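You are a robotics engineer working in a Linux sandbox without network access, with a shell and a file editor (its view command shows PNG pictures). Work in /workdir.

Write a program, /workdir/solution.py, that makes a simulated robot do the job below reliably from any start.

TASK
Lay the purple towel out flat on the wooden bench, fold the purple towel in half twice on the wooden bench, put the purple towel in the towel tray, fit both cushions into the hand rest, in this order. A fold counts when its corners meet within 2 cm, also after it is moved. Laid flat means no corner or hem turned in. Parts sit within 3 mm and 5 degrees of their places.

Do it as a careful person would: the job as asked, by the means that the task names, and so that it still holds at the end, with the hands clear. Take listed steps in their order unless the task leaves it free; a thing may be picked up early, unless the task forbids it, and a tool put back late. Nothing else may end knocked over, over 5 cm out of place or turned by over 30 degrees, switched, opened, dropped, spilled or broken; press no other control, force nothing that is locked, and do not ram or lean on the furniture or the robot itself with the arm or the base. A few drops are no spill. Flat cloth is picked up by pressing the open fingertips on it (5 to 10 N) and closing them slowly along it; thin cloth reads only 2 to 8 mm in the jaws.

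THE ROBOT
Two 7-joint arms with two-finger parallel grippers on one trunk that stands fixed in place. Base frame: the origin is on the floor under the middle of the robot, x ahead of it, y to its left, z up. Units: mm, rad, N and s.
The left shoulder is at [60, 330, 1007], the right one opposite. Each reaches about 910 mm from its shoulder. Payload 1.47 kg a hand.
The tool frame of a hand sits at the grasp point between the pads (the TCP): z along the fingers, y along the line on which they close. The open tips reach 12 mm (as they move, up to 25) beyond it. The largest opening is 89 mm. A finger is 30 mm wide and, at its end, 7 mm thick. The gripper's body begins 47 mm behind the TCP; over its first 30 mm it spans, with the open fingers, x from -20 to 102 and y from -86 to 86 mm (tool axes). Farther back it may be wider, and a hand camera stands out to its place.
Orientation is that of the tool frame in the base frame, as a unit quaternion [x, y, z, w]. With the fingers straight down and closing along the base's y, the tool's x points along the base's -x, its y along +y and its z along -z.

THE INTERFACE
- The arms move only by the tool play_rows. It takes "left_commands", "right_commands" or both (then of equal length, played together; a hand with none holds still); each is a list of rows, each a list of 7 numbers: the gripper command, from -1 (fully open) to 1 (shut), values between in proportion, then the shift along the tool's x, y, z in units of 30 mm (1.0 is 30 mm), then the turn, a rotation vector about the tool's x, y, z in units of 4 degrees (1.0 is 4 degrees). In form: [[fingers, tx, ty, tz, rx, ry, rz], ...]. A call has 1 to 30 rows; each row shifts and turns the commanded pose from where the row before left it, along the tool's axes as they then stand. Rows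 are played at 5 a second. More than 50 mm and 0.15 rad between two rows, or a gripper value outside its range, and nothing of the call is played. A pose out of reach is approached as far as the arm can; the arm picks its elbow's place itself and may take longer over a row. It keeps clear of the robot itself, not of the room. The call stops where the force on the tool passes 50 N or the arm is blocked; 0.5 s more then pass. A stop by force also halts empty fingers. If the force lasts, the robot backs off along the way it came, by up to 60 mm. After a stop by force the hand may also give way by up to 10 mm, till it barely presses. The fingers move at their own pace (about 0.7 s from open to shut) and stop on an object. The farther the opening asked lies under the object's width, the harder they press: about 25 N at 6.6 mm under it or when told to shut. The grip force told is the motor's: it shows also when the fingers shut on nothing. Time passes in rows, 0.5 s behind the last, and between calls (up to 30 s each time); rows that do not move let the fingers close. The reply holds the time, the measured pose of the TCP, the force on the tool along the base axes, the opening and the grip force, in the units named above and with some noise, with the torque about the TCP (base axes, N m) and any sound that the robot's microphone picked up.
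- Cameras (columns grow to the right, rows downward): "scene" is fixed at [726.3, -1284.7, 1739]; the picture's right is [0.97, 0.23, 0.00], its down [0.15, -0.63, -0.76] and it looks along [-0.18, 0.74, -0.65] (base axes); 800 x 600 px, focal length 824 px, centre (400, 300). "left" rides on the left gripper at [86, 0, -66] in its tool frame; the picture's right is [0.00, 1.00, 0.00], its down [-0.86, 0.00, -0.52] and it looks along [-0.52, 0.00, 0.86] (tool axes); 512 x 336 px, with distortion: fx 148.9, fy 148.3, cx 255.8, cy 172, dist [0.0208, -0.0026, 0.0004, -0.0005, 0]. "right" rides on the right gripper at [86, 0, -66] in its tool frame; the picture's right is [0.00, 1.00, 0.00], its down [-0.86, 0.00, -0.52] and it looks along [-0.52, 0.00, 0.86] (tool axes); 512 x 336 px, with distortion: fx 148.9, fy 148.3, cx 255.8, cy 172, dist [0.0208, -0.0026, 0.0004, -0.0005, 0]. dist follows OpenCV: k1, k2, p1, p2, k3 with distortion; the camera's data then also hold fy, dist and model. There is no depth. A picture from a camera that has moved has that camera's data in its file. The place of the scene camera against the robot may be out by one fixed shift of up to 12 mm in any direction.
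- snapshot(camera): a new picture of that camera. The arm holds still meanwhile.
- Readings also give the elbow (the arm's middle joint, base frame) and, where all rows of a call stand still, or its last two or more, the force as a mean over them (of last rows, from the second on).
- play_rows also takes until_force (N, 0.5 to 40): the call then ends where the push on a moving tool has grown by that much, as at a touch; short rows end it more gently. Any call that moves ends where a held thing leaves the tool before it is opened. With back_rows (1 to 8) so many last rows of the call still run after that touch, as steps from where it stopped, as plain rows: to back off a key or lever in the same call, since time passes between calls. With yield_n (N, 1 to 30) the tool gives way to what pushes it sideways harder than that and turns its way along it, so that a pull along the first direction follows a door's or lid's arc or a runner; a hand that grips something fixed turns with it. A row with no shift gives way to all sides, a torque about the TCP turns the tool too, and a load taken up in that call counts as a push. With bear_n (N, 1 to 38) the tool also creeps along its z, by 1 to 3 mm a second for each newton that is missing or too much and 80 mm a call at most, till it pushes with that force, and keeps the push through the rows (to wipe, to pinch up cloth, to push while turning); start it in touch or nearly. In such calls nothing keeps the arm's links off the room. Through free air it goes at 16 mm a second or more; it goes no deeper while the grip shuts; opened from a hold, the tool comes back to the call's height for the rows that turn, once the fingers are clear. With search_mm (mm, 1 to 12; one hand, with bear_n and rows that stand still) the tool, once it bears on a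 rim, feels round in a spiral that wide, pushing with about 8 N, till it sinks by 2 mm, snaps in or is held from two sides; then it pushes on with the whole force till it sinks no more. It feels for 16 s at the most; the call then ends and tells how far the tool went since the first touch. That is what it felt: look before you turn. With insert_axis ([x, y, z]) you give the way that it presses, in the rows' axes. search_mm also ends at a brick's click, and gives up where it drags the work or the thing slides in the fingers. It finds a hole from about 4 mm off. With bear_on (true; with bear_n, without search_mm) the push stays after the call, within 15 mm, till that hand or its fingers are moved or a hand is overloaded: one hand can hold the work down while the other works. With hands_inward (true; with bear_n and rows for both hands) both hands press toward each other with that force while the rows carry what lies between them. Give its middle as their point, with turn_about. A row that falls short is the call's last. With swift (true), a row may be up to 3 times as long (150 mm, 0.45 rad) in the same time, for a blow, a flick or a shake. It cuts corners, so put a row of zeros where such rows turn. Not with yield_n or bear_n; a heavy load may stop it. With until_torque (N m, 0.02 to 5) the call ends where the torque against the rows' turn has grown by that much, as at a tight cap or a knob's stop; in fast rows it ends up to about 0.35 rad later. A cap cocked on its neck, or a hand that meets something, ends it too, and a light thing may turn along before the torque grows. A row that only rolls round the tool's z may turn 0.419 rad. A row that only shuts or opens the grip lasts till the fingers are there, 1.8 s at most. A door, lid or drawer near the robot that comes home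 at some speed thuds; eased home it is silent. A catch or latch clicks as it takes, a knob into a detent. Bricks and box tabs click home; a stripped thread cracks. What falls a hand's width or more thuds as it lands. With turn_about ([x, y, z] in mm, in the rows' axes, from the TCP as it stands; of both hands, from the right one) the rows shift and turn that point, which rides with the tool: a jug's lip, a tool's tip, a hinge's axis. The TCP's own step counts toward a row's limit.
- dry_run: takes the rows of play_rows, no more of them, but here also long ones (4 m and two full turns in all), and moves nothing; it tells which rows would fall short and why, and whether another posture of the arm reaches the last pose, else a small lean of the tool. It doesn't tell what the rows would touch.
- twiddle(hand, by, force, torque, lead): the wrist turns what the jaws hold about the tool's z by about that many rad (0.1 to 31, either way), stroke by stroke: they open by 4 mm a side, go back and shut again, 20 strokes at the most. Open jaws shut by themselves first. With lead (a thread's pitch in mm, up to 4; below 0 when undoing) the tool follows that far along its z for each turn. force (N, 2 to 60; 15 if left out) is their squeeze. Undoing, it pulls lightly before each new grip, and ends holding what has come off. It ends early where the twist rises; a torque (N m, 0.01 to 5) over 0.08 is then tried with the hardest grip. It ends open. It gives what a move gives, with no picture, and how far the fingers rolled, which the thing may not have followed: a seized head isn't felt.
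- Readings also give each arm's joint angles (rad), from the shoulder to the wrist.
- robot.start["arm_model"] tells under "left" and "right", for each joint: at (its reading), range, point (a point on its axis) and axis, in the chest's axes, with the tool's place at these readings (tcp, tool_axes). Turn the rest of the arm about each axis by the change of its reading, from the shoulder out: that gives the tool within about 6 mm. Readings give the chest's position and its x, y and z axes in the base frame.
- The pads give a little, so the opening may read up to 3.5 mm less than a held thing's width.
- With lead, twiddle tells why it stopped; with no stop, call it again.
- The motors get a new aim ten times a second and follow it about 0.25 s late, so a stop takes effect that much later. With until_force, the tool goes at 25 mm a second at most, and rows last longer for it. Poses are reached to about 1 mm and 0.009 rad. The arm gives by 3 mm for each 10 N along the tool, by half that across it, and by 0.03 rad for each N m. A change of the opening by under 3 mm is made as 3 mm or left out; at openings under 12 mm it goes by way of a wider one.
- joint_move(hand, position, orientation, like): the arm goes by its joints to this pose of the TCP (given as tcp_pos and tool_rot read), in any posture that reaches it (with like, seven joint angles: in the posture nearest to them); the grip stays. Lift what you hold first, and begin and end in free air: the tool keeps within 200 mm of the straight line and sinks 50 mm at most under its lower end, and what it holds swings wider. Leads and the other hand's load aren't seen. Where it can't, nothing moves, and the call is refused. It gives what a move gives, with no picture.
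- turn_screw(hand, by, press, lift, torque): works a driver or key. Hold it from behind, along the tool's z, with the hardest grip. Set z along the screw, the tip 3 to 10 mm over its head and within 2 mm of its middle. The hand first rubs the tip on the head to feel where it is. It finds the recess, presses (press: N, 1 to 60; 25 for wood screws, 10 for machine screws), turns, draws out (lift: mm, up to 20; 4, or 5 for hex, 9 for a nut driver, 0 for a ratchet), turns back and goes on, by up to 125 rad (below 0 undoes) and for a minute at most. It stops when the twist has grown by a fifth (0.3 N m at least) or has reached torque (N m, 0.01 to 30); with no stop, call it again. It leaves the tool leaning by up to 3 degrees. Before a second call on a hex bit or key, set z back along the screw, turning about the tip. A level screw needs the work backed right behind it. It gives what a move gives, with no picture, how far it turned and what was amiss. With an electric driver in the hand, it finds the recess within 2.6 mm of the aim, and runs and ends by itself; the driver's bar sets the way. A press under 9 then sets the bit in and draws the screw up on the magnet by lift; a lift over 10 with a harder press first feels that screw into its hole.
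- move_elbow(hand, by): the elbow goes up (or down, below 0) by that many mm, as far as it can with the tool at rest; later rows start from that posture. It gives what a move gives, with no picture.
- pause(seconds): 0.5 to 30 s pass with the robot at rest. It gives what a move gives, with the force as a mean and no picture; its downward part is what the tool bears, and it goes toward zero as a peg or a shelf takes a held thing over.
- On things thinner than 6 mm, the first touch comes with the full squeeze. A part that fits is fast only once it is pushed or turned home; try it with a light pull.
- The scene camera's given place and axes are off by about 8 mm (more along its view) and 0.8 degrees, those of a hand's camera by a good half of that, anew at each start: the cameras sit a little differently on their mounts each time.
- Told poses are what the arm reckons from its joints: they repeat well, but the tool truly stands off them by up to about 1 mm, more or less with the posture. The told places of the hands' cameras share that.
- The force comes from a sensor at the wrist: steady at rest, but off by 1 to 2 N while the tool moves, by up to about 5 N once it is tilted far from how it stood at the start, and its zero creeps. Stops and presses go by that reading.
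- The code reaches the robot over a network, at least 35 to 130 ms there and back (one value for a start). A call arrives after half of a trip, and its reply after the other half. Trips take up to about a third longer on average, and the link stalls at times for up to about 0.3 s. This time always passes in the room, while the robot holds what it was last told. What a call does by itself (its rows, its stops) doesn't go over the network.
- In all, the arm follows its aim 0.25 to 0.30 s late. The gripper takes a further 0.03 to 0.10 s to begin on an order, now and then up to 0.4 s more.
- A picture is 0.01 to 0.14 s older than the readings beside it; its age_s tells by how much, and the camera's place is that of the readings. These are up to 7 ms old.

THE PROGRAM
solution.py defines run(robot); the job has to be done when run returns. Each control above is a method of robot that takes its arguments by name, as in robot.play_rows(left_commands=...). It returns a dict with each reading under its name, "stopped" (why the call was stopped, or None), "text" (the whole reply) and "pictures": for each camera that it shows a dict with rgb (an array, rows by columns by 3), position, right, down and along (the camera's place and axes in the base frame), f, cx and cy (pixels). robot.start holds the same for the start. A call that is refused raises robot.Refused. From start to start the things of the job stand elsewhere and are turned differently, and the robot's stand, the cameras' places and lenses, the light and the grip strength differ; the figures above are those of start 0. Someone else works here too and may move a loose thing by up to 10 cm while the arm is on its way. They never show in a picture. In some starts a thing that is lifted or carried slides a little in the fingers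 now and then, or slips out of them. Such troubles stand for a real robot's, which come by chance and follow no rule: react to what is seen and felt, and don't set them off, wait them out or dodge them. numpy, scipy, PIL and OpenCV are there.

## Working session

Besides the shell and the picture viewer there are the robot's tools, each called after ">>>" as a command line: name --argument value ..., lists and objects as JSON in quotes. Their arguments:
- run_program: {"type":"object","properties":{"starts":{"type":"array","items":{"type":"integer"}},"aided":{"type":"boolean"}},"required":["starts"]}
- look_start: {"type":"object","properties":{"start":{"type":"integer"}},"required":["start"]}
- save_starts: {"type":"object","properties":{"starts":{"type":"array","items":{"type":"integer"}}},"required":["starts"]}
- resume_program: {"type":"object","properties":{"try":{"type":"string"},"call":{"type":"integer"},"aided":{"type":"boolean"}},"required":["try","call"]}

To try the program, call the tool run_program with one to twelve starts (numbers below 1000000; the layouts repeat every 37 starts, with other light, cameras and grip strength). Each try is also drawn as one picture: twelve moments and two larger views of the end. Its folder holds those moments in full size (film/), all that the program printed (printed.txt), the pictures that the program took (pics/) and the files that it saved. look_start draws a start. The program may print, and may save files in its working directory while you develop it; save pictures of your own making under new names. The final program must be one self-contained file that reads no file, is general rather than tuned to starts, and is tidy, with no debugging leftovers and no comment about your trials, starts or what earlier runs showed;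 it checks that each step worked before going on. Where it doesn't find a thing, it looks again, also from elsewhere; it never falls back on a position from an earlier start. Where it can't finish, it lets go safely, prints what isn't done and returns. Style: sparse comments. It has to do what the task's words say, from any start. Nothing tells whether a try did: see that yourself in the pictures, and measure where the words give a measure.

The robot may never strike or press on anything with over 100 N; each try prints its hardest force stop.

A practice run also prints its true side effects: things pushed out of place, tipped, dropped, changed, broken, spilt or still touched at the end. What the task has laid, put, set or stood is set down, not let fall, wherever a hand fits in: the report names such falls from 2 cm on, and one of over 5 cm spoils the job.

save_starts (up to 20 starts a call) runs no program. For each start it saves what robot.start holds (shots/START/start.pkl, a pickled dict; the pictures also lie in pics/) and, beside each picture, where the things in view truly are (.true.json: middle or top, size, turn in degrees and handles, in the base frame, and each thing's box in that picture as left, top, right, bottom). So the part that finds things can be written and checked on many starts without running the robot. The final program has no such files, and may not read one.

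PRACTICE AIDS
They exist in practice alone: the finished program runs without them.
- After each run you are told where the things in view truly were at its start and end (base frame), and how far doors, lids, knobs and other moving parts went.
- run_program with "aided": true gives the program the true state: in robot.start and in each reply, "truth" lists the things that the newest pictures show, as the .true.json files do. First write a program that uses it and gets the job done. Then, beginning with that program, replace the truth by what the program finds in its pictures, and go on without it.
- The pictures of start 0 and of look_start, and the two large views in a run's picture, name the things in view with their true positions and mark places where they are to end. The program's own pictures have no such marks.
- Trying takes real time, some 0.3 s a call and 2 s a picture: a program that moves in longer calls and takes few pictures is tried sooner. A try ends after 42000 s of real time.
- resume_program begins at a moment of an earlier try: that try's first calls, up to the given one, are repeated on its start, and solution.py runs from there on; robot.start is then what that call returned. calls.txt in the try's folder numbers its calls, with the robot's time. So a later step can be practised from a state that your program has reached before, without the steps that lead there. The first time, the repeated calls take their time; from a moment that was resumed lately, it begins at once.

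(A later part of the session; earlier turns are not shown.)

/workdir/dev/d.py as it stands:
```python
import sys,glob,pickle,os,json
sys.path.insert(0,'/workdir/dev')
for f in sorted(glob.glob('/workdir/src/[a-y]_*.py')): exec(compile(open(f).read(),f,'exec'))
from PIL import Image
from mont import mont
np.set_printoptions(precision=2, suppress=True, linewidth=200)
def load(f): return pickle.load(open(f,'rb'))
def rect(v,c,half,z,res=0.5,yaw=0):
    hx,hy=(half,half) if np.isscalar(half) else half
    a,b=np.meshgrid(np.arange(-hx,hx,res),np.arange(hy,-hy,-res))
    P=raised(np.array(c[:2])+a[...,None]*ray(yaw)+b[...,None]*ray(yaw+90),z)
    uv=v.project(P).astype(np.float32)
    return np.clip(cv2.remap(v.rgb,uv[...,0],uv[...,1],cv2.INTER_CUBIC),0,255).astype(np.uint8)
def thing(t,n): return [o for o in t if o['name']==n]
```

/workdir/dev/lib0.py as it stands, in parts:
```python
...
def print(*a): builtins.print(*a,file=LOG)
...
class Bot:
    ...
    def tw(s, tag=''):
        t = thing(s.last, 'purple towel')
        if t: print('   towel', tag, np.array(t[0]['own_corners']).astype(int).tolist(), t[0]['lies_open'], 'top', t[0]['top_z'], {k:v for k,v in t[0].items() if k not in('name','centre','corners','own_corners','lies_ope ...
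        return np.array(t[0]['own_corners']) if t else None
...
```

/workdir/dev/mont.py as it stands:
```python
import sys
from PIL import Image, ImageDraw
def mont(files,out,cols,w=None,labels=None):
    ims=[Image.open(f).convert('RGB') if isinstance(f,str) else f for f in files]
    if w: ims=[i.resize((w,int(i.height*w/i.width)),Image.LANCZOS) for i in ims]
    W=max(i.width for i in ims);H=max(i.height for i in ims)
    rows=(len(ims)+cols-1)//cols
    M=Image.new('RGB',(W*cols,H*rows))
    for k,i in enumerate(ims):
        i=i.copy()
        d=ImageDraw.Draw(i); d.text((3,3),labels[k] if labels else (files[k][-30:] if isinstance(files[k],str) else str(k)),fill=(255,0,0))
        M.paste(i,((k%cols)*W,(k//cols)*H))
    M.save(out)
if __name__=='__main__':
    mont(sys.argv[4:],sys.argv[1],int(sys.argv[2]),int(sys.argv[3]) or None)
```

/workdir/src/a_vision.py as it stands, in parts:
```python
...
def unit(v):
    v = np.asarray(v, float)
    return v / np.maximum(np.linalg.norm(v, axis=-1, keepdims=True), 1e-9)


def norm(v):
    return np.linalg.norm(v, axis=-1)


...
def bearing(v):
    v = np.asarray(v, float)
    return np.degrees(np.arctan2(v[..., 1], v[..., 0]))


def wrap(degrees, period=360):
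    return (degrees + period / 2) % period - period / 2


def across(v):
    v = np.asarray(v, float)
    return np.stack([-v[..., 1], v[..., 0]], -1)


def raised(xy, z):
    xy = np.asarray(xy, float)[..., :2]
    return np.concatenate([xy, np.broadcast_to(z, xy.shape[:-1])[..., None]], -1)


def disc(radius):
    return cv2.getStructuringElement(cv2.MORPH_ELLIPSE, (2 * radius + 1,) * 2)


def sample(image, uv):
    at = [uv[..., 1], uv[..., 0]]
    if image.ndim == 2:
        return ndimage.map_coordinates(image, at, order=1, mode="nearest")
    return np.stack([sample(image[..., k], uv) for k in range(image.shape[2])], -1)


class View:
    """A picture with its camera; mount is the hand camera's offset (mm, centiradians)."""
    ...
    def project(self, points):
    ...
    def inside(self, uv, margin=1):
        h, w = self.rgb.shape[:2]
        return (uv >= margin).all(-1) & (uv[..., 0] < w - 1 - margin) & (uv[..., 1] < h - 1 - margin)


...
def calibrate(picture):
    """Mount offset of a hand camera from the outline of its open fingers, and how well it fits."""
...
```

View /workdir/view/a.png

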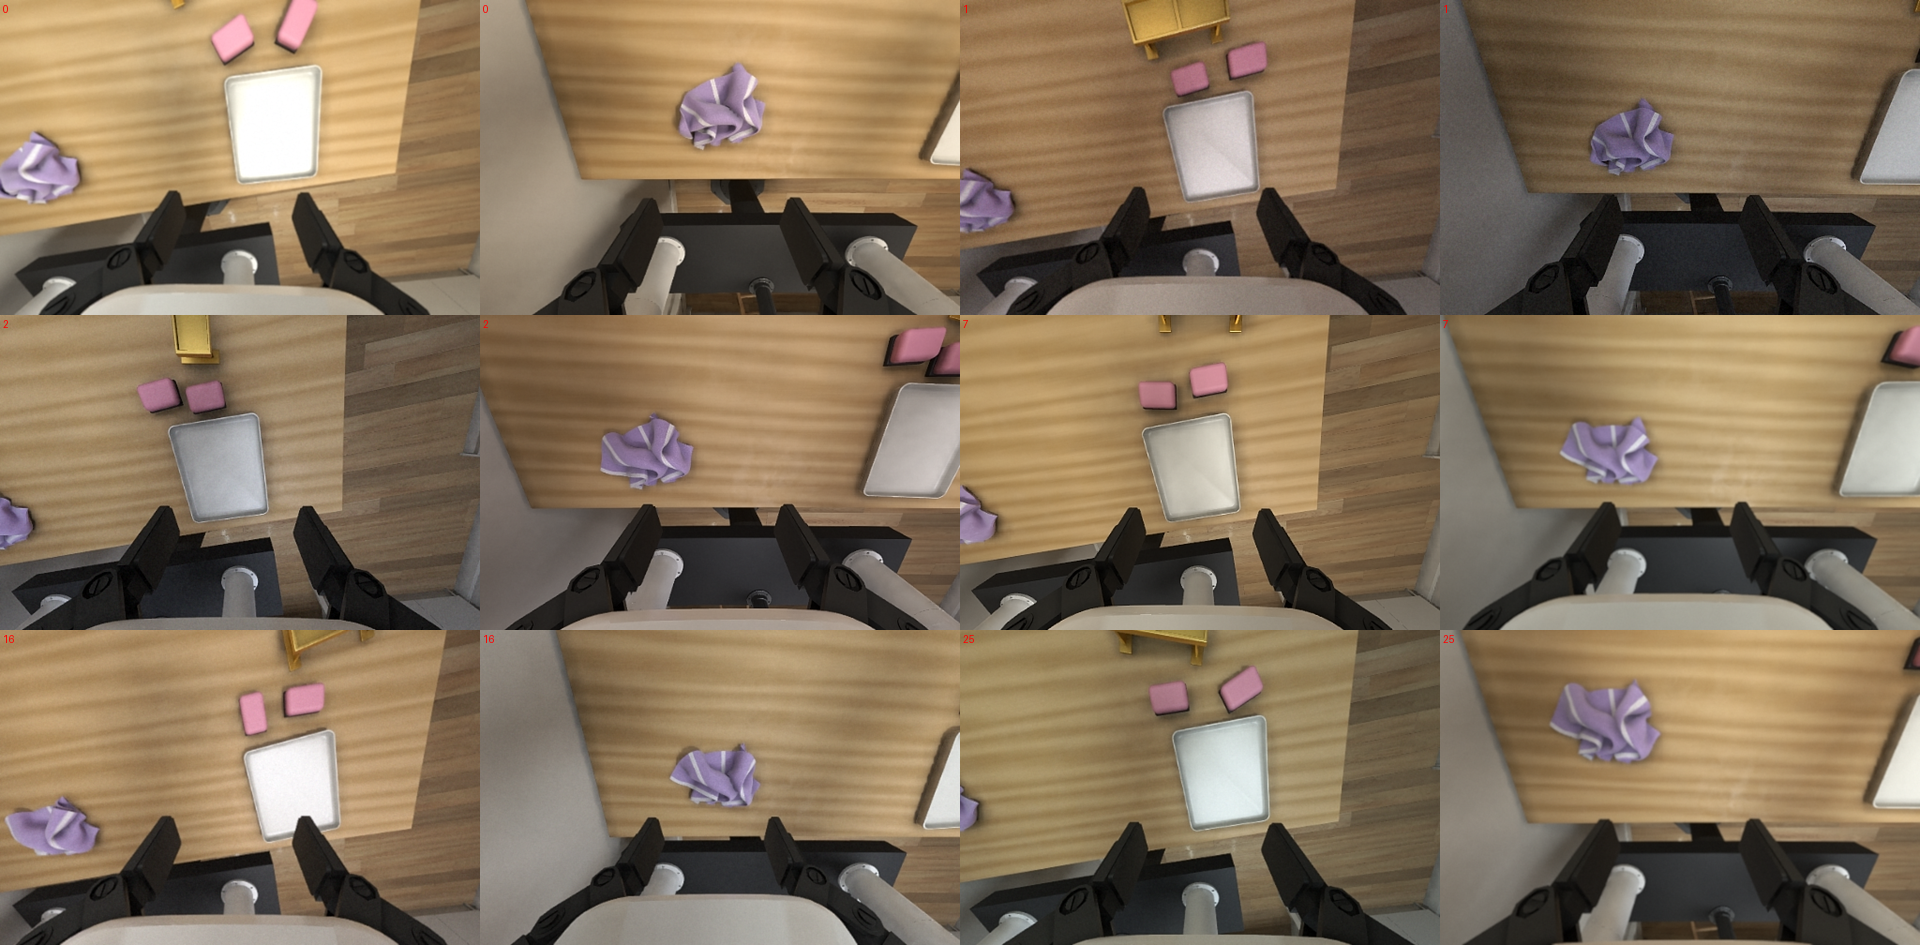

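```bash
cd /workdir; cat > src/b_plan.py <<'E'


class Plan:
    """A view flattened onto a level plane. Rows run along x, columns along y."""

    def __init__(self, view, low, high, z, cell=1.0):
        self.low, self.cell, self.z = np.array(low, float), cell, z
        axes = [np.arange(a, b, cell) for a, b in zip(low, high)]
        self.xy = np.stack(np.meshgrid(*axes, indexing="ij"), -1)
        uv = view.project(raised(self.xy, z)).astype(np.float32)
        self.seen = view.inside(uv)
        self.rgb = cv2.remap(cv2.GaussianBlur(view.rgb, (0, 0), 0.6), uv, None, cv2.INTER_LINEAR)
        log = np.log(self.rgb + 8)
        self.light = log[..., 1]
        tint = log[..., [2, 0]] - log[..., 1:2] - wood_tint(view)
        self.blue, self.red = tint[..., 0], tint[..., 1]
        lit = self.seen & (self.rgb.max(2) > 45)
        self.wood = lit & (np.abs(self.blue) < 0.11) & (np.abs(self.red) < 0.08)
        self.purple = lit & (self.blue > 0.42) & (self.red < 0.06) & (self.red > -0.16)
        self.pink = lit & (self.blue > 0.22) & (self.red > 0.09)
        self.grey = lit & (np.abs(self.blue - 0.29) < 0.12) & (self.red < -0.09)
        self.gold = lit & (self.blue < -0.11)

    def at(self, layer, xy):
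        return sample(layer.astype(np.float32), ((np.asarray(xy) - self.low) / self.cell)[..., ::-1])

    def outline(self, mask):
        """Anticlockwise outline of the largest blob, a point a millimetre."""
        found, _ = cv2.findContours(mask.astype(np.uint8), cv2.RETR_EXTERNAL, cv2.CHAIN_APPROX_NONE)
        line = max(found, key=cv2.contourArea)[:, 0, ::-1] * self.cell + self.low
        line = ndimage.gaussian_filter1d(line, 1.2, axis=0, mode="wrap")
        if cv2.contourArea(line.astype(np.float32), True) < 0:
            line = line[::-1]
        line = np.vstack([line, line[:1]])
        arc = np.r_[0, np.cumsum(norm(np.diff(line, axis=0)))]
        return np.stack([np.interp(np.arange(0, arc[-1], 1.0), arc, c) for c in line.T], -1)


def wood_tint(view):
    log = np.log(cv2.blur(view.rgb, (3, 3))[::3, ::3].reshape(-1, 3) + 8)
    tint = log[:, [2, 0]] - log[:, 1:2]
    mode = np.array([-0.34, 0.2])
    for radius in (0.18, 0.1, 0.06, 0.05):
        near = tint[(norm(tint - mode) < radius) & (log[:, 1] > 4)]
        if len(near) > 50:
            mode = np.median(near, 0)
    return mode


def blobs(mask, least):
    """Masks of the connected parts with at least so many cells, largest first."""
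    count, labels, stats, _ = cv2.connectedComponentsWithStats(mask.astype(np.uint8))
    order = sorted(range(1, count), key=lambda k: -stats[k, cv2.CC_STAT_AREA])
    return [labels == k for k in order if stats[k, cv2.CC_STAT_AREA] >= least]


def opened(mask, radius):
    return cv2.morphologyEx(mask.astype(np.uint8), cv2.MORPH_OPEN, disc(radius)) > 0


def closed(mask, radius):
    return cv2.morphologyEx(mask.astype(np.uint8), cv2.MORPH_CLOSE, disc(radius)) > 0


def grown(mask, radius):
    return cv2.dilate(mask.astype(np.uint8), disc(radius)) > 0


def fit_line(points):
    """Middle, direction (first to last point) and scatter of points along a line."""
    middle = points.mean(0)
    _, spread, axes = np.linalg.svd(points - middle, full_matrices=False)
    return middle, axes[0] * np.sign(axes[0] @ (points[-1] - points[0]) + 1e-9), spread[1] / len(points) ** 0.5


def crossing(p, d, q, e):
    return p + d * ((q - p) @ across(e)) / (d @ across(e))
E
cat > src/c_towel.py <<'E'


class Tip:
    """A point of the towel's outline that sticks out; grade tells how much it looks like a flat corner."""

    def __init__(self, line, index):
        self.index = index
        self.point = line[index]
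        arms = [line[(index + sign * np.arange(6, 40)) % len(line)] for sign in (-1, 1)]
        fits = [fit_line(arm) for arm in arms]
        self.hems = np.array([fit[1] for fit in fits])
        self.angle = np.degrees(np.arccos(np.clip(self.hems[0] @ self.hems[1], -1, 1)))
        self.out = -unit(self.hems.sum(0))
        blunt = 20.0
        if 25 < self.angle < 150:
            apex = crossing(*fits[0][:2], *fits[1][:2])
            blunt = norm(line - apex).min()
            if blunt < 6:
                self.point = apex
        self.runs = [straight_run(line, index, sign) for sign in (-1, 1)]
        flaw = ((self.angle - 90) / 13) ** 2 + (max(blunt - 2.5, 0) / 2.5) ** 2
        flaw += sum((max(fit[2] - 0.35, 0) / 0.6) ** 2 for fit in fits)
        self.grade = np.exp(-flaw / 2) * (0.4 + 0.6 * min(min(self.runs) / 90, 1))


def straight_run(line, index, sign):
    """How far the outline goes on from a point without a kink."""
    ahead = line[(index + sign * np.arange(4, min(len(line), 470))) % len(line)]
    heading = np.unwrap(bearing(ahead[14:] - ahead[:-14]), period=360)
    kinks = np.flatnonzero(np.abs(heading[14:] - heading[:-14]) > 19)
    return 4 + (kinks[0] + 21 if len(kinks) else len(ahead))


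class Towel:
    """The towel as one picture shows it from above."""

    def __init__(self, plan, mask, pale):
        self.plan, self.mask, self.pale = plan, mask, pale
        self.line = plan.outline(mask)
        self.middle = plan.xy[mask].mean(0)
        self.area = mask.sum() * plan.cell ** 2
        turn = wrap(bearing(np.roll(self.line, -13, 0) - self.line) - bearing(self.line - np.roll(self.line, 13, 0)))
        peaks = np.flatnonzero((turn == ndimage.maximum_filter1d(turn, 31, mode="wrap")) & (turn > 30))
        self.tips = [Tip(self.line, k) for k in peaks]


def towel_in(view, z, low=(150, -800), high=(1000, 750)):
    rough = Plan(view, low, high, z, 4.0)
    parts = blobs(closed(opened(rough.purple, 1), 5), 300)
    if not parts:
        return None
    spots = rough.xy[parts[0]]
    plan = Plan(view, spots.min(0) - 50, spots.max(0) + 50, z)
    core = opened(plan.purple, 2)
    level = np.median(plan.light[core])
    pale = plan.seen & (plan.blue > 0.15) & (plan.red < -0.05) & (plan.blue < 0.42) & (plan.light > level - 0.15)
    dyed = plan.seen & (plan.blue > 0.25) & (plan.red < 0.09) & (plan.light > level - 1.1)
    mask = opened((pale & grown(core, 26)) | (dyed & grown(core, 6)), 1)
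    mask = ndimage.binary_fill_holes(blobs(closed(mask, 2), 1)[0])
    return Towel(plan, mask, opened(pale & mask & (plan.red < -0.1), 2))
E
cat >> dev/d.py <<'E'
def draw(t,truth=None,size=None,extra=()):
    pl=t.plan; im=np.clip(pl.rgb,0,255).astype(np.uint8)
    k=1.0
    im=np.ascontiguousarray(im[::-1,::-1]); H,W=im.shape[:2]
    def px(p): q=(np.array(p[:2])-pl.low)/pl.cell; return int(round(W-1-q[1])),int(round(H-1-q[0]))
    for p in t.line[::2]:
        x,y=px(p); im[np.clip(y,0,H-1),np.clip(x,0,W-1)]=(255,0,0)
    for tp in t.tips:
        cv2.circle(im,px(tp.point),3,(0,255,0),1)
        cv2.putText(im,'%.2f %d'%(tp.grade,tp.angle),tuple(np.add(px(tp.point+tp.out*18),(-25,0)).tolist()),0,0.4,(0,0,0),1,cv2.LINE_AA)
        cv2.putText(im,'%d %d'%tuple(tp.runs),tuple(np.add(px(tp.point+tp.out*18),(-25,12)).tolist()),0,0.35,(0,0,120),1,cv2.LINE_AA)
    if truth:
        for o in thing(truth,'purple towel'):
            for i,c in enumerate(o['own_corners']):
                cv2.drawMarker(im,px(c),(0,0,255),cv2.MARKER_CROSS,7); cv2.putText(im,str(i),px(c),0,0.4,(0,255,255),1)
    for p in extra: cv2.circle(im,px(p),7,(255,255,0),2)
    return Image.fromarray(im)
E
python3 - <<'E'
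exec(open('dev/d.py').read())
import time
ims=[];lab=[]
for s in [4,3,30]:
    m=calibrate(load(f'shots/{s}/start.pkl')['pictures']['left'])[0]
    for n in ['v0','v1','v2']:
        p,t,l=load(f'runs/006_start{s}/{n}.pkl'); t0=time.time(); T=towel_in(View(p,m),744); print(time.time()-t0,T.area); ims.append(draw(T,t)); lab.append(f'{s}{n}')
for s in [0,1,2]:
    p,t,l=load(f'runs/007_start{s}/overl.pkl'); m=calibrate(load(f'shots/{s}/start.pkl')['pictures']['left'])[0]
    ims.append(draw(towel_in(View(p,m),744),t)); lab.append(f'{s}')
mont(ims,'view/a.png',3,None,lab)
E
```

```text
0.12401580810546875 33436.0
0.08061718940734863 47199.0
0.10709571838378906 80127.0
0.06714606285095215 30216.0
0.08629536628723145 53118.0
0.10237669944763184 99854.0
0.07165122032165527 33464.0
0.09444785118103027 60150.0
0.07818412780761719 48616.0
```

View /workdir/view/a.png

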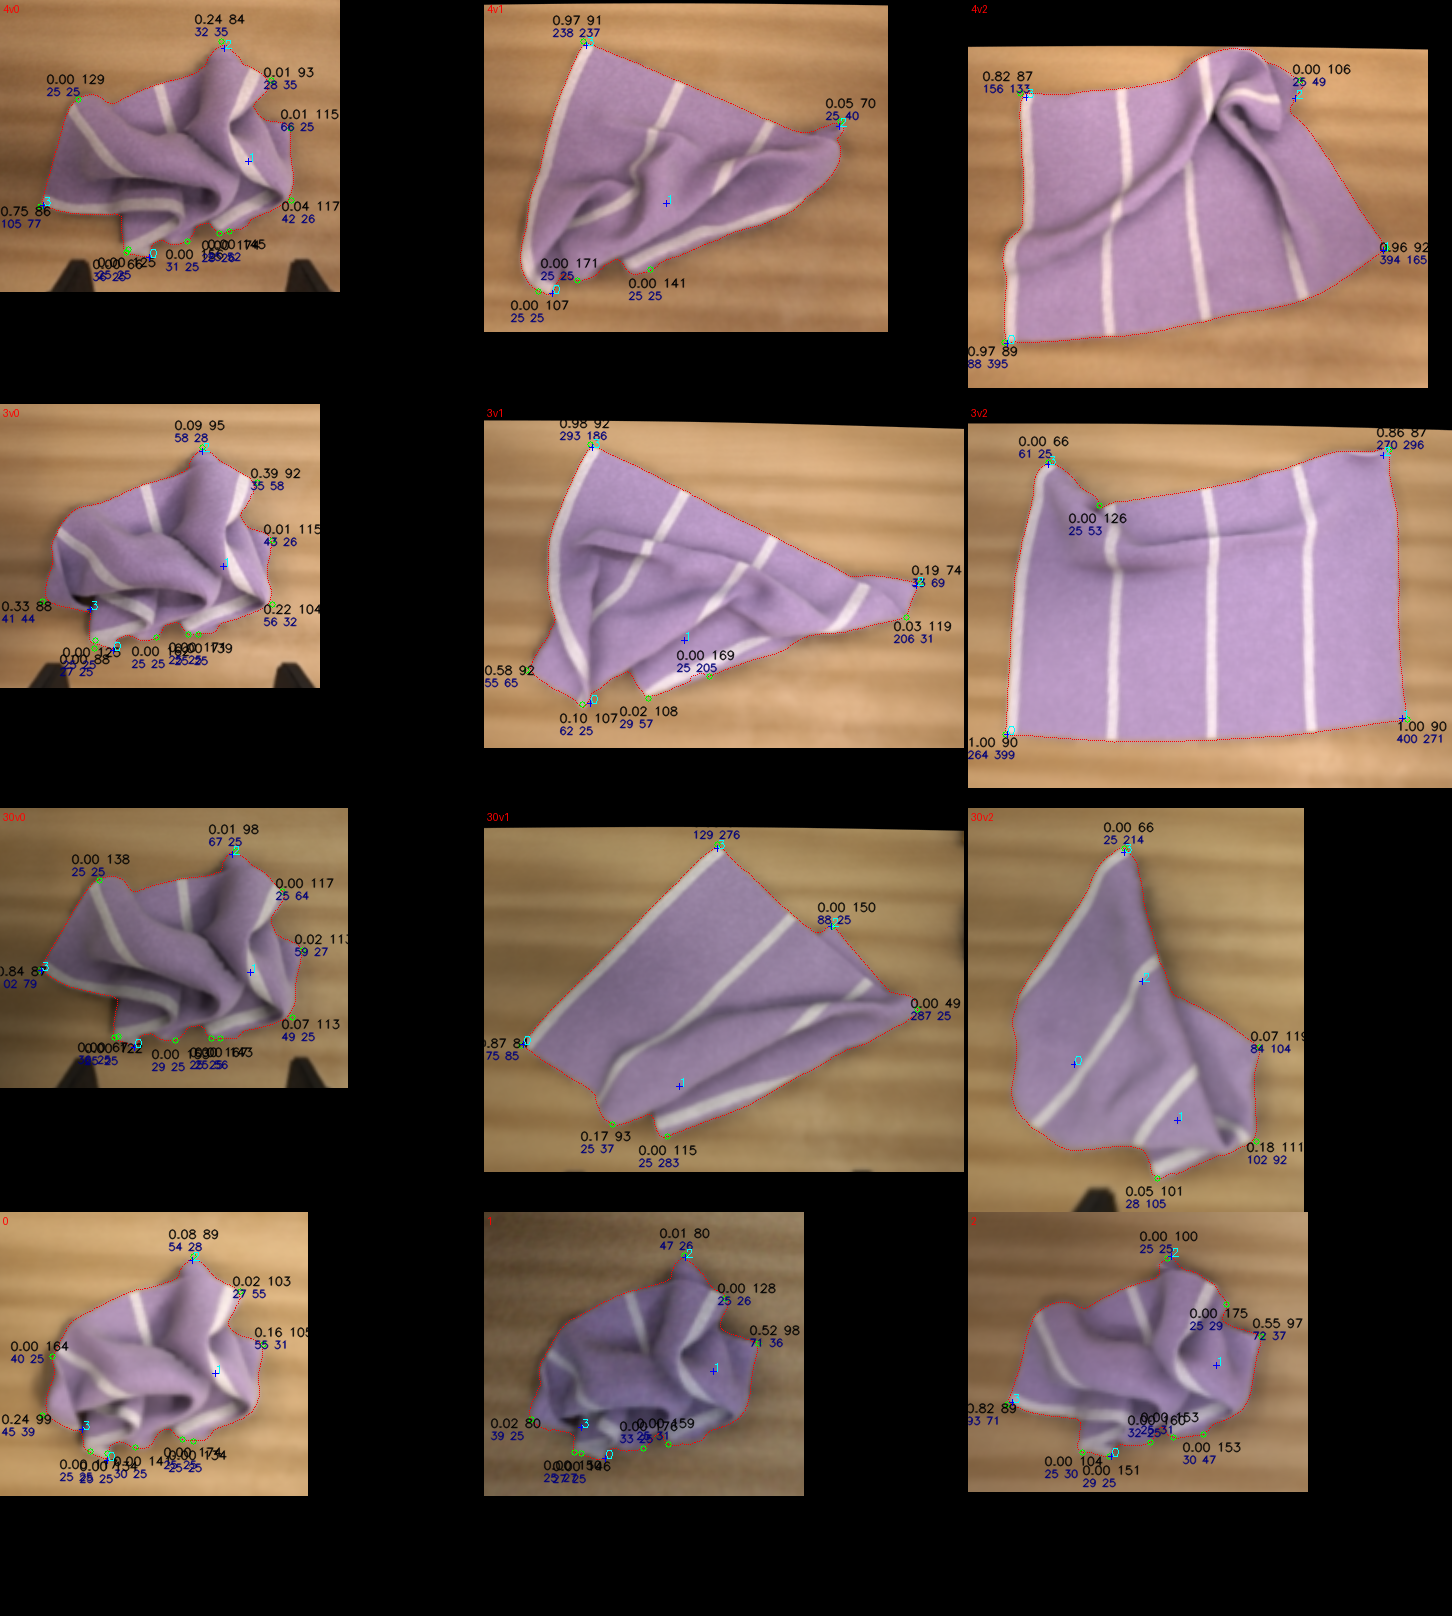

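```bash
cd /workdir; python3 - <<'E'
exec(open('dev/d.py').read())
# shelf near/right lower corner seen in two scene pictures, in bench coordinates
obs=[(2,(1287-960,213)),(8,(301,990-720)),(16,(330,585-360)),(13,(822-480,282)),(29,(806-480,606-360)),(32,(388,938-720)),(12,(350,101))]
A=[];b=[]
for s,uv in obs:
    d=load(f'shots/{s}/start.pkl'); B=np.array(thing(json.load(open(f'shots/{s}/pics/000_scene.true.json'))['things'],'wooden bench')[0]['top'])*[1,1,0]
    v=View(d['pictures']['scene']); r=unit(v.axes@np.r_[(np.array(uv)/0.6-v.centre)/v.focal,1]); M=np.eye(3)-np.outer(r,r); A.append(M); b.append(M@(v.place-B))
print('shelf corner rel bench centre',np.linalg.lstsq(np.vstack(A),np.concatenate(b),rcond=None)[:2])
for s in range(37):
    d=load(f'shots/{s}/start.pkl')
    o=[]
    for h,sg in (('left',1),('right',-1)):
        p=np.array(d[h+'_tcp_pos']); hd=bearing(p[:2]-[60,330*sg]); o.append((round(wrap(180-hd)),round(sg*np.degrees(d[h+'_joint angles'][6])),d[h+'_tool_rot']))
    if s%4==0 or abs(o[1][0]-o[1][1])>20: print(s,o)
E
```

```text
shelf corner rel bench centre (array([ 140.1 , -568.32, 1419.38]), array([659.79]))
0 [(-139, -140, [-0.001, 1.0, 0.0, 0.0]), (-122, -129, [0.0, 1.0, 0.001, 0.0])]
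4 [(-143, -142, [0.0, 1.0, 0.0, 0.001]), (-170, -154, [0.0, 1.0, 0.0, 0.0])]
8 [(-153, -149, [0.0, 1.0, 0.0, 0.0]), (-129, -129, [-0.001, 1.0, 0.0, 0.0])]
12 [(-150, -150, [-0.001, 1.0, 0.0, 0.0]), (-131, -131, [-0.001, 1.0, 0.0, 0.0])]
16 [(-139, -140, [-0.001, 1.0, 0.0, 0.0]), (-116, -116, [0.0, 1.0, 0.0, 0.0])]
20 [(-139, -140, [0.0, 1.0, 0.001, 0.0]), (-117, -117, [0.0, 1.0, 0.0, 0.0])]
23 [(-151, -149, [0.0, 1.0, 0.0, 0.0]), (172, 137, [0.002, 1.0, 0.001, 0.002])]
24 [(-146, -144, [0.002, 1.0, -0.001, 0.002]), (-130, -138, [-0.001, 1.0, 0.0, 0.0])]
28 [(-144, -141, [-0.001, 1.0, 0.0, 0.0]), (-129, -130, [-0.001, 1.0, 0.0, 0.0])]
29 [(-139, -140, [-0.001, 1.0, 0.0, 0.0]), (-168, -146, [0.0, 1.0, 0.0, 0.001])]
32 [(-146, -139, [0.0, 1.0, 0.0, 0.0]), (-128, -130, [0.0, 1.0, 0.0, 0.0])]
36 [(-145, -141, [0.0, 1.0, 0.0, 0.0]), (-129, -129, [0.0, 1.0, 0.0, 0.001])]
```

```bash
cd /workdir && ls && ls src dev runs && cat src/a_vision.py
```

```text
__pycache__
dev
pics
runs
shots
solution.py
src
start0
view
dev:
d.py
fing.pkl
fing.py
fing2.py
lib0.py
mont.py

runs:
003_start0
004_start0
005_start0
006_start3
006_start30
006_start4
007_start0
007_start1
007_start16
007_start18
007_start2
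007_start25
007_start31
007_start34
007_start4
007_start6
007_start7
007_start9

src:
a_vision.py
b_plan.py
c_towel.py
"""Flatten a towel, fold it twice, put it in its tray, then seat two cushions in a hand rest."""
import cv2
import numpy as np
from scipy import ndimage
from scipy.optimize import least_squares
from scipy.spatial.transform import Rotation

HANDS = ("left", "right")
UP = np.array([0.0, 0.0, 1.0])
LENS = np.array([86.4, 0.0, -67.0])
LENS_AXES = np.array([[0, 1, 0], [-0.8558, 0, -0.5173], [-0.5173, 0, 0.8558]]).T
# Outline of one open finger in the tool frame: two ends, outward side, number of probes.
FINGER_EDGES = [
    ((15.07, -46.5, 11.5), (15.07, -50.0, 11.5), (0, 0, 1), 3),
    ((11.0, -44.53, 11.63), (-11.0, -44.53, 11.63), (0, 1, 0), 8),
    ((-14.21, -44.48, 8.0), (-14.21, -44.48, -20.0), (0, 1, 0), 8),
    ((16.03, -51.33, 10.0), (16.03, -51.33, -1.0), (0, -1, 0), 6),
    ((8.27, -58.14, -6.0), (8.27, -58.14, -17.0), (0, -1, 0), 6),
    ((8.53, -63.31, -32.98), (8.62, -71.05, -40.89), (0, -1, 1), 8),
]


def unit(v):
    v = np.asarray(v, float)
    return v / np.maximum(np.linalg.norm(v, axis=-1, keepdims=True), 1e-9)


def norm(v):
    return np.linalg.norm(v, axis=-1)


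def ray(degrees):
    a = np.radians(degrees)
    return np.stack([np.cos(a), np.sin(a)], -1)


def bearing(v):
    v = np.asarray(v, float)
    return np.degrees(np.arctan2(v[..., 1], v[..., 0]))


def wrap(degrees, period=360):
    return (degrees + period / 2) % period - period / 2


def across(v):
    v = np.asarray(v, float)
    return np.stack([-v[..., 1], v[..., 0]], -1)


def raised(xy, z):
    xy = np.asarray(xy, float)[..., :2]
    return np.concatenate([xy, np.broadcast_to(z, xy.shape[:-1])[..., None]], -1)


def disc(radius):
    return cv2.getStructuringElement(cv2.MORPH_ELLIPSE, (2 * radius + 1,) * 2)


def sample(image, uv):
    at = [uv[..., 1], uv[..., 0]]
    if image.ndim == 2:
        return ndimage.map_coordinates(image, at, order=1, mode="nearest")
    return np.stack([sample(image[..., k], uv) for k in range(image.shape[2])], -1)


class View:
    """A picture with its camera; mount is the hand camera's offset (mm, centiradians)."""

    def __init__(self, picture, mount=None):
        self.rgb = picture["rgb"].astype(np.float32)
        self.focal = np.array([picture["f"], picture.get("fy", picture["f"])])
        self.centre = np.array([picture["cx"], picture["cy"]])
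        self.dist = np.array(picture.get("dist", np.zeros(5)), float)
        self.axes = np.array([picture[k] for k in ("right", "down", "along")], float).T
        self.place = np.array(picture["position"], float)
        if mount is not None:
            self.place = self.place + self.axes @ mount[:3]
            self.axes = self.axes @ Rotation.from_rotvec(mount[3:] / 100).as_matrix()

    def project(self, points):
        q = (points - self.place) @ self.axes
        depth = np.maximum(q[..., 2], 1e-3)
        u, v = np.clip(q[..., 0] / depth, -2.5, 2.5), np.clip(q[..., 1] / depth, -2.5, 2.5)
        k1, k2, p1, p2, k3 = self.dist
        r = u * u + v * v
        gain = 1 + r * (k1 + r * (k2 + r * k3))
        bent = [u * gain + 2 * p1 * u * v + p2 * (r + 2 * u * u), v * gain + p1 * (r + 2 * v * v) + 2 * p2 * u * v]
        return np.stack(bent, -1) * self.focal + self.centre

    def to_plane(self, uv, z):
        q = ((np.asarray(uv, float) - self.centre) / self.focal).reshape(-1, 1, 2)
        q = cv2.undistortPoints(q, np.eye(3), self.dist).reshape(np.shape(uv))
        d = raised(q, 1.0) @ self.axes.T
        return (self.place + d * ((z - self.place[2]) / np.minimum(d[..., 2:], -1e-3)))[..., :2]

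    def inside(self, uv, margin=1):
        h, w = self.rgb.shape[:2]
        return (uv >= margin).all(-1) & (uv[..., 0] < w - 1 - margin) & (uv[..., 1] < h - 1 - margin)


def finger_probes():
    rows = []
    for a, b, out, count in FINGER_EDGES:
        for mirror in ((1, 1, 1), (1, -1, 1)):
            for p in np.linspace(a, b, count):
                rows.append(np.array([p, unit(np.subtract(b, a)), out]) * mirror)
    return np.moveaxis(np.array(rows), 1, 0)


def edge_normals(view, points, along, out):
    uv = view.project(points)
    n = unit(across(view.project(points + 0.1 * along) - uv))
    return uv, n * np.sign((n * (view.project(points + 0.1 * out) - uv)).sum(-1))[..., None]


def strongest_rise(image, uv, n, span):
    """Place and size of the steepest rise of image along each normal."""
    steps = np.arange(-span - 1, span + 1.01, 0.25)
    profile = sample(image, uv[:, None] + steps[:, None] * n[:, None])
    rise = profile[:, 8:] - profile[:, :-8]
    best = rise.argmax(1)
    j, i = np.clip(best, 2, rise.shape[1] - 3), np.arange(len(uv))
    a, b, c = rise[i, j - 2], rise[i, j], rise[i, j + 2]
    shift = steps[j + 4] + 0.5 * np.clip(0.5 * (a - c) / np.minimum(a - 2 * b + c, -1e-6), -1, 1)
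    return uv + shift[:, None] * n, np.where(best == j, b, 0)


def calibrate(picture):
    """Mount offset of a hand camera from the outline of its open fingers, and how well it fits."""
    own = dict(picture, position=LENS, right=LENS_AXES[:, 0], down=LENS_AXES[:, 1], along=LENS_AXES[:, 2])
    points, along, out = finger_probes()
    view = View(own)
    light = np.clip((cv2.GaussianBlur(view.rgb.max(2), (0, 0), 1.0) - 55) / 40, 0, 1)
    grey = cv2.GaussianBlur(view.rgb.mean(2), (0, 0), 0.7)
    _, n = edge_normals(view, points, along, out)
    side = np.arange(-10, 10.1, 1.25)
    shifts = np.stack(np.meshgrid(side, side, np.arange(-18, 18.1, 2)), -1).reshape(-1, 3)
    uv = view.project(points - (shifts @ LENS_AXES.T)[:, None])
    score = (sample(light, uv + 2.5 * n) - sample(light, uv - 2.5 * n)).mean(1)
    mount = np.r_[shifts[score.argmax()], 0, 0, 0]
    for span in (4, 3, 2):
        uv, n = edge_normals(View(own, mount), points, along, out)
        found, rise = strongest_rise(grey, uv, n, span)
        good = (rise > 15) & view.inside(uv, 3)

        def misfit(m):
            off = ((View(own, m).project(points) - found) * n).sum(1)
            return np.r_[off[good] / 0.25, m[:3] / 5, m[3:] / 0.5]

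        mount = least_squares(misfit, mount, loss="soft_l1").x
    return mount, (np.abs(misfit(mount)[:-6]) < 2).sum() / len(points)
```

```bash
cd /workdir && cat src/b_plan.py src/c_towel.py
```

```text
class Plan:
    """A view flattened onto a level plane. Rows run along x, columns along y."""

    def __init__(self, view, low, high, z, cell=1.0):
        self.low, self.cell, self.z = np.array(low, float), cell, z
        axes = [np.arange(a, b, cell) for a, b in zip(low, high)]
        self.xy = np.stack(np.meshgrid(*axes, indexing="ij"), -1)
        uv = view.project(raised(self.xy, z)).astype(np.float32)
        self.seen = view.inside(uv)
        self.rgb = cv2.remap(cv2.GaussianBlur(view.rgb, (0, 0), 0.6), uv, None, cv2.INTER_LINEAR)
        log = np.log(self.rgb + 8)
        self.light = log[..., 1]
        tint = log[..., [2, 0]] - log[..., 1:2] - wood_tint(view)
        self.blue, self.red = tint[..., 0], tint[..., 1]
        lit = self.seen & (self.rgb.max(2) > 45)
        self.wood = lit & (np.abs(self.blue) < 0.11) & (np.abs(self.red) < 0.08)
        self.purple = lit & (self.blue > 0.42) & (self.red < 0.06) & (self.red > -0.16)
        self.pink = lit & (self.blue > 0.22) & (self.red > 0.09)
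        self.grey = lit & (np.abs(self.blue - 0.29) < 0.12) & (self.red < -0.09)
        self.gold = lit & (self.blue < -0.11)

    def at(self, layer, xy):
        return sample(layer.astype(np.float32), ((np.asarray(xy) - self.low) / self.cell)[..., ::-1])

    def outline(self, mask):
        """Anticlockwise outline of the largest blob, a point a millimetre."""
        found, _ = cv2.findContours(mask.astype(np.uint8), cv2.RETR_EXTERNAL, cv2.CHAIN_APPROX_NONE)
        line = max(found, key=cv2.contourArea)[:, 0, ::-1] * self.cell + self.low
        line = ndimage.gaussian_filter1d(line, 1.2, axis=0, mode="wrap")
        if cv2.contourArea(line.astype(np.float32), True) < 0:
            line = line[::-1]
        line = np.vstack([line, line[:1]])
        arc = np.r_[0, np.cumsum(norm(np.diff(line, axis=0)))]
        return np.stack([np.interp(np.arange(0, arc[-1], 1.0), arc, c) for c in line.T], -1)


def wood_tint(view):
    log = np.log(cv2.blur(view.rgb, (3, 3))[::3, ::3].reshape(-1, 3) + 8)
    tint = log[:, [2, 0]] - log[:, 1:2]
    mode = np.array([-0.34, 0.2])
    for radius in (0.18, 0.1, 0.06, 0.05):
        near = tint[(norm(tint - mode) < radius) & (log[:, 1] > 4)]
        if len(near) > 50:
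            mode = np.median(near, 0)
    return mode


def blobs(mask, least):
    """Masks of the connected parts with at least so many cells, largest first."""
    count, labels, stats, _ = cv2.connectedComponentsWithStats(mask.astype(np.uint8))
    order = sorted(range(1, count), key=lambda k: -stats[k, cv2.CC_STAT_AREA])
    return [labels == k for k in order if stats[k, cv2.CC_STAT_AREA] >= least]


def opened(mask, radius):
    return cv2.morphologyEx(mask.astype(np.uint8), cv2.MORPH_OPEN, disc(radius)) > 0


def closed(mask, radius):
    return cv2.morphologyEx(mask.astype(np.uint8), cv2.MORPH_CLOSE, disc(radius)) > 0


def grown(mask, radius):
    return cv2.dilate(mask.astype(np.uint8), disc(radius)) > 0


def fit_line(points):
    """Middle, direction (first to last point) and scatter of points along a line."""
    middle = points.mean(0)
    _, spread, axes = np.linalg.svd(points - middle, full_matrices=False)
    return middle, axes[0] * np.sign(axes[0] @ (points[-1] - points[0]) + 1e-9), spread[1] / len(points) ** 0.5


def crossing(p, d, q, e):
    return p + d * ((q - p) @ across(e)) / (d @ across(e))


class Tip:
    """A point of the towel's outline that sticks out; grade tells how much it looks like a flat corner."""

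    def __init__(self, line, index):
        self.index = index
        self.point = line[index]
        arms = [line[(index + sign * np.arange(6, 40)) % len(line)] for sign in (-1, 1)]
        fits = [fit_line(arm) for arm in arms]
        self.hems = np.array([fit[1] for fit in fits])
        self.angle = np.degrees(np.arccos(np.clip(self.hems[0] @ self.hems[1], -1, 1)))
        self.out = -unit(self.hems.sum(0))
        blunt = 20.0
        if 25 < self.angle < 150:
            apex = crossing(*fits[0][:2], *fits[1][:2])
            blunt = norm(line - apex).min()
            if blunt < 6:
                self.point = apex
        self.runs = [straight_run(line, index, sign) for sign in (-1, 1)]
        flaw = ((self.angle - 90) / 13) ** 2 + (max(blunt - 2.5, 0) / 2.5) ** 2
        flaw += sum((max(fit[2] - 0.35, 0) / 0.6) ** 2 for fit in fits)
        self.grade = np.exp(-flaw / 2) * (0.4 + 0.6 * min(min(self.runs) / 90, 1))


def straight_run(line, index, sign):
    """How far the outline goes on from a point without a kink."""
    ahead = line[(index + sign * np.arange(4, min(len(line), 470))) % len(line)]
    heading = np.unwrap(bearing(ahead[14:] - ahead[:-14]), period=360)
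    kinks = np.flatnonzero(np.abs(heading[14:] - heading[:-14]) > 19)
    return 4 + (kinks[0] + 21 if len(kinks) else len(ahead))


class Towel:
    """The towel as one picture shows it from above."""

    def __init__(self, plan, mask, pale):
        self.plan, self.mask, self.pale = plan, mask, pale
        self.line = plan.outline(mask)
        self.middle = plan.xy[mask].mean(0)
        self.area = mask.sum() * plan.cell ** 2
        turn = wrap(bearing(np.roll(self.line, -13, 0) - self.line) - bearing(self.line - np.roll(self.line, 13, 0)))
        peaks = np.flatnonzero((turn == ndimage.maximum_filter1d(turn, 31, mode="wrap")) & (turn > 30))
        self.tips = [Tip(self.line, k) for k in peaks]


def towel_in(view, z, low=(150, -800), high=(1000, 750)):
    rough = Plan(view, low, high, z, 4.0)
    parts = blobs(closed(opened(rough.purple, 1), 5), 300)
    if not parts:
        return None
    spots = rough.xy[parts[0]]
    plan = Plan(view, spots.min(0) - 50, spots.max(0) + 50, z)
    core = opened(plan.purple, 2)
    level = np.median(plan.light[core])
    pale = plan.seen & (plan.blue > 0.15) & (plan.red < -0.05) & (plan.blue < 0.42) & (plan.light > level - 0.15)
    dyed = plan.seen & (plan.blue > 0.25) & (plan.red < 0.09) & (plan.light > level - 1.1)
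    mask = opened((pale & grown(core, 26)) | (dyed & grown(core, 6)), 1)
    mask = ndimage.binary_fill_holes(blobs(closed(mask, 2), 1)[0])
    return Towel(plan, mask, opened(pale & mask & (plan.red < -0.1), 2))
```

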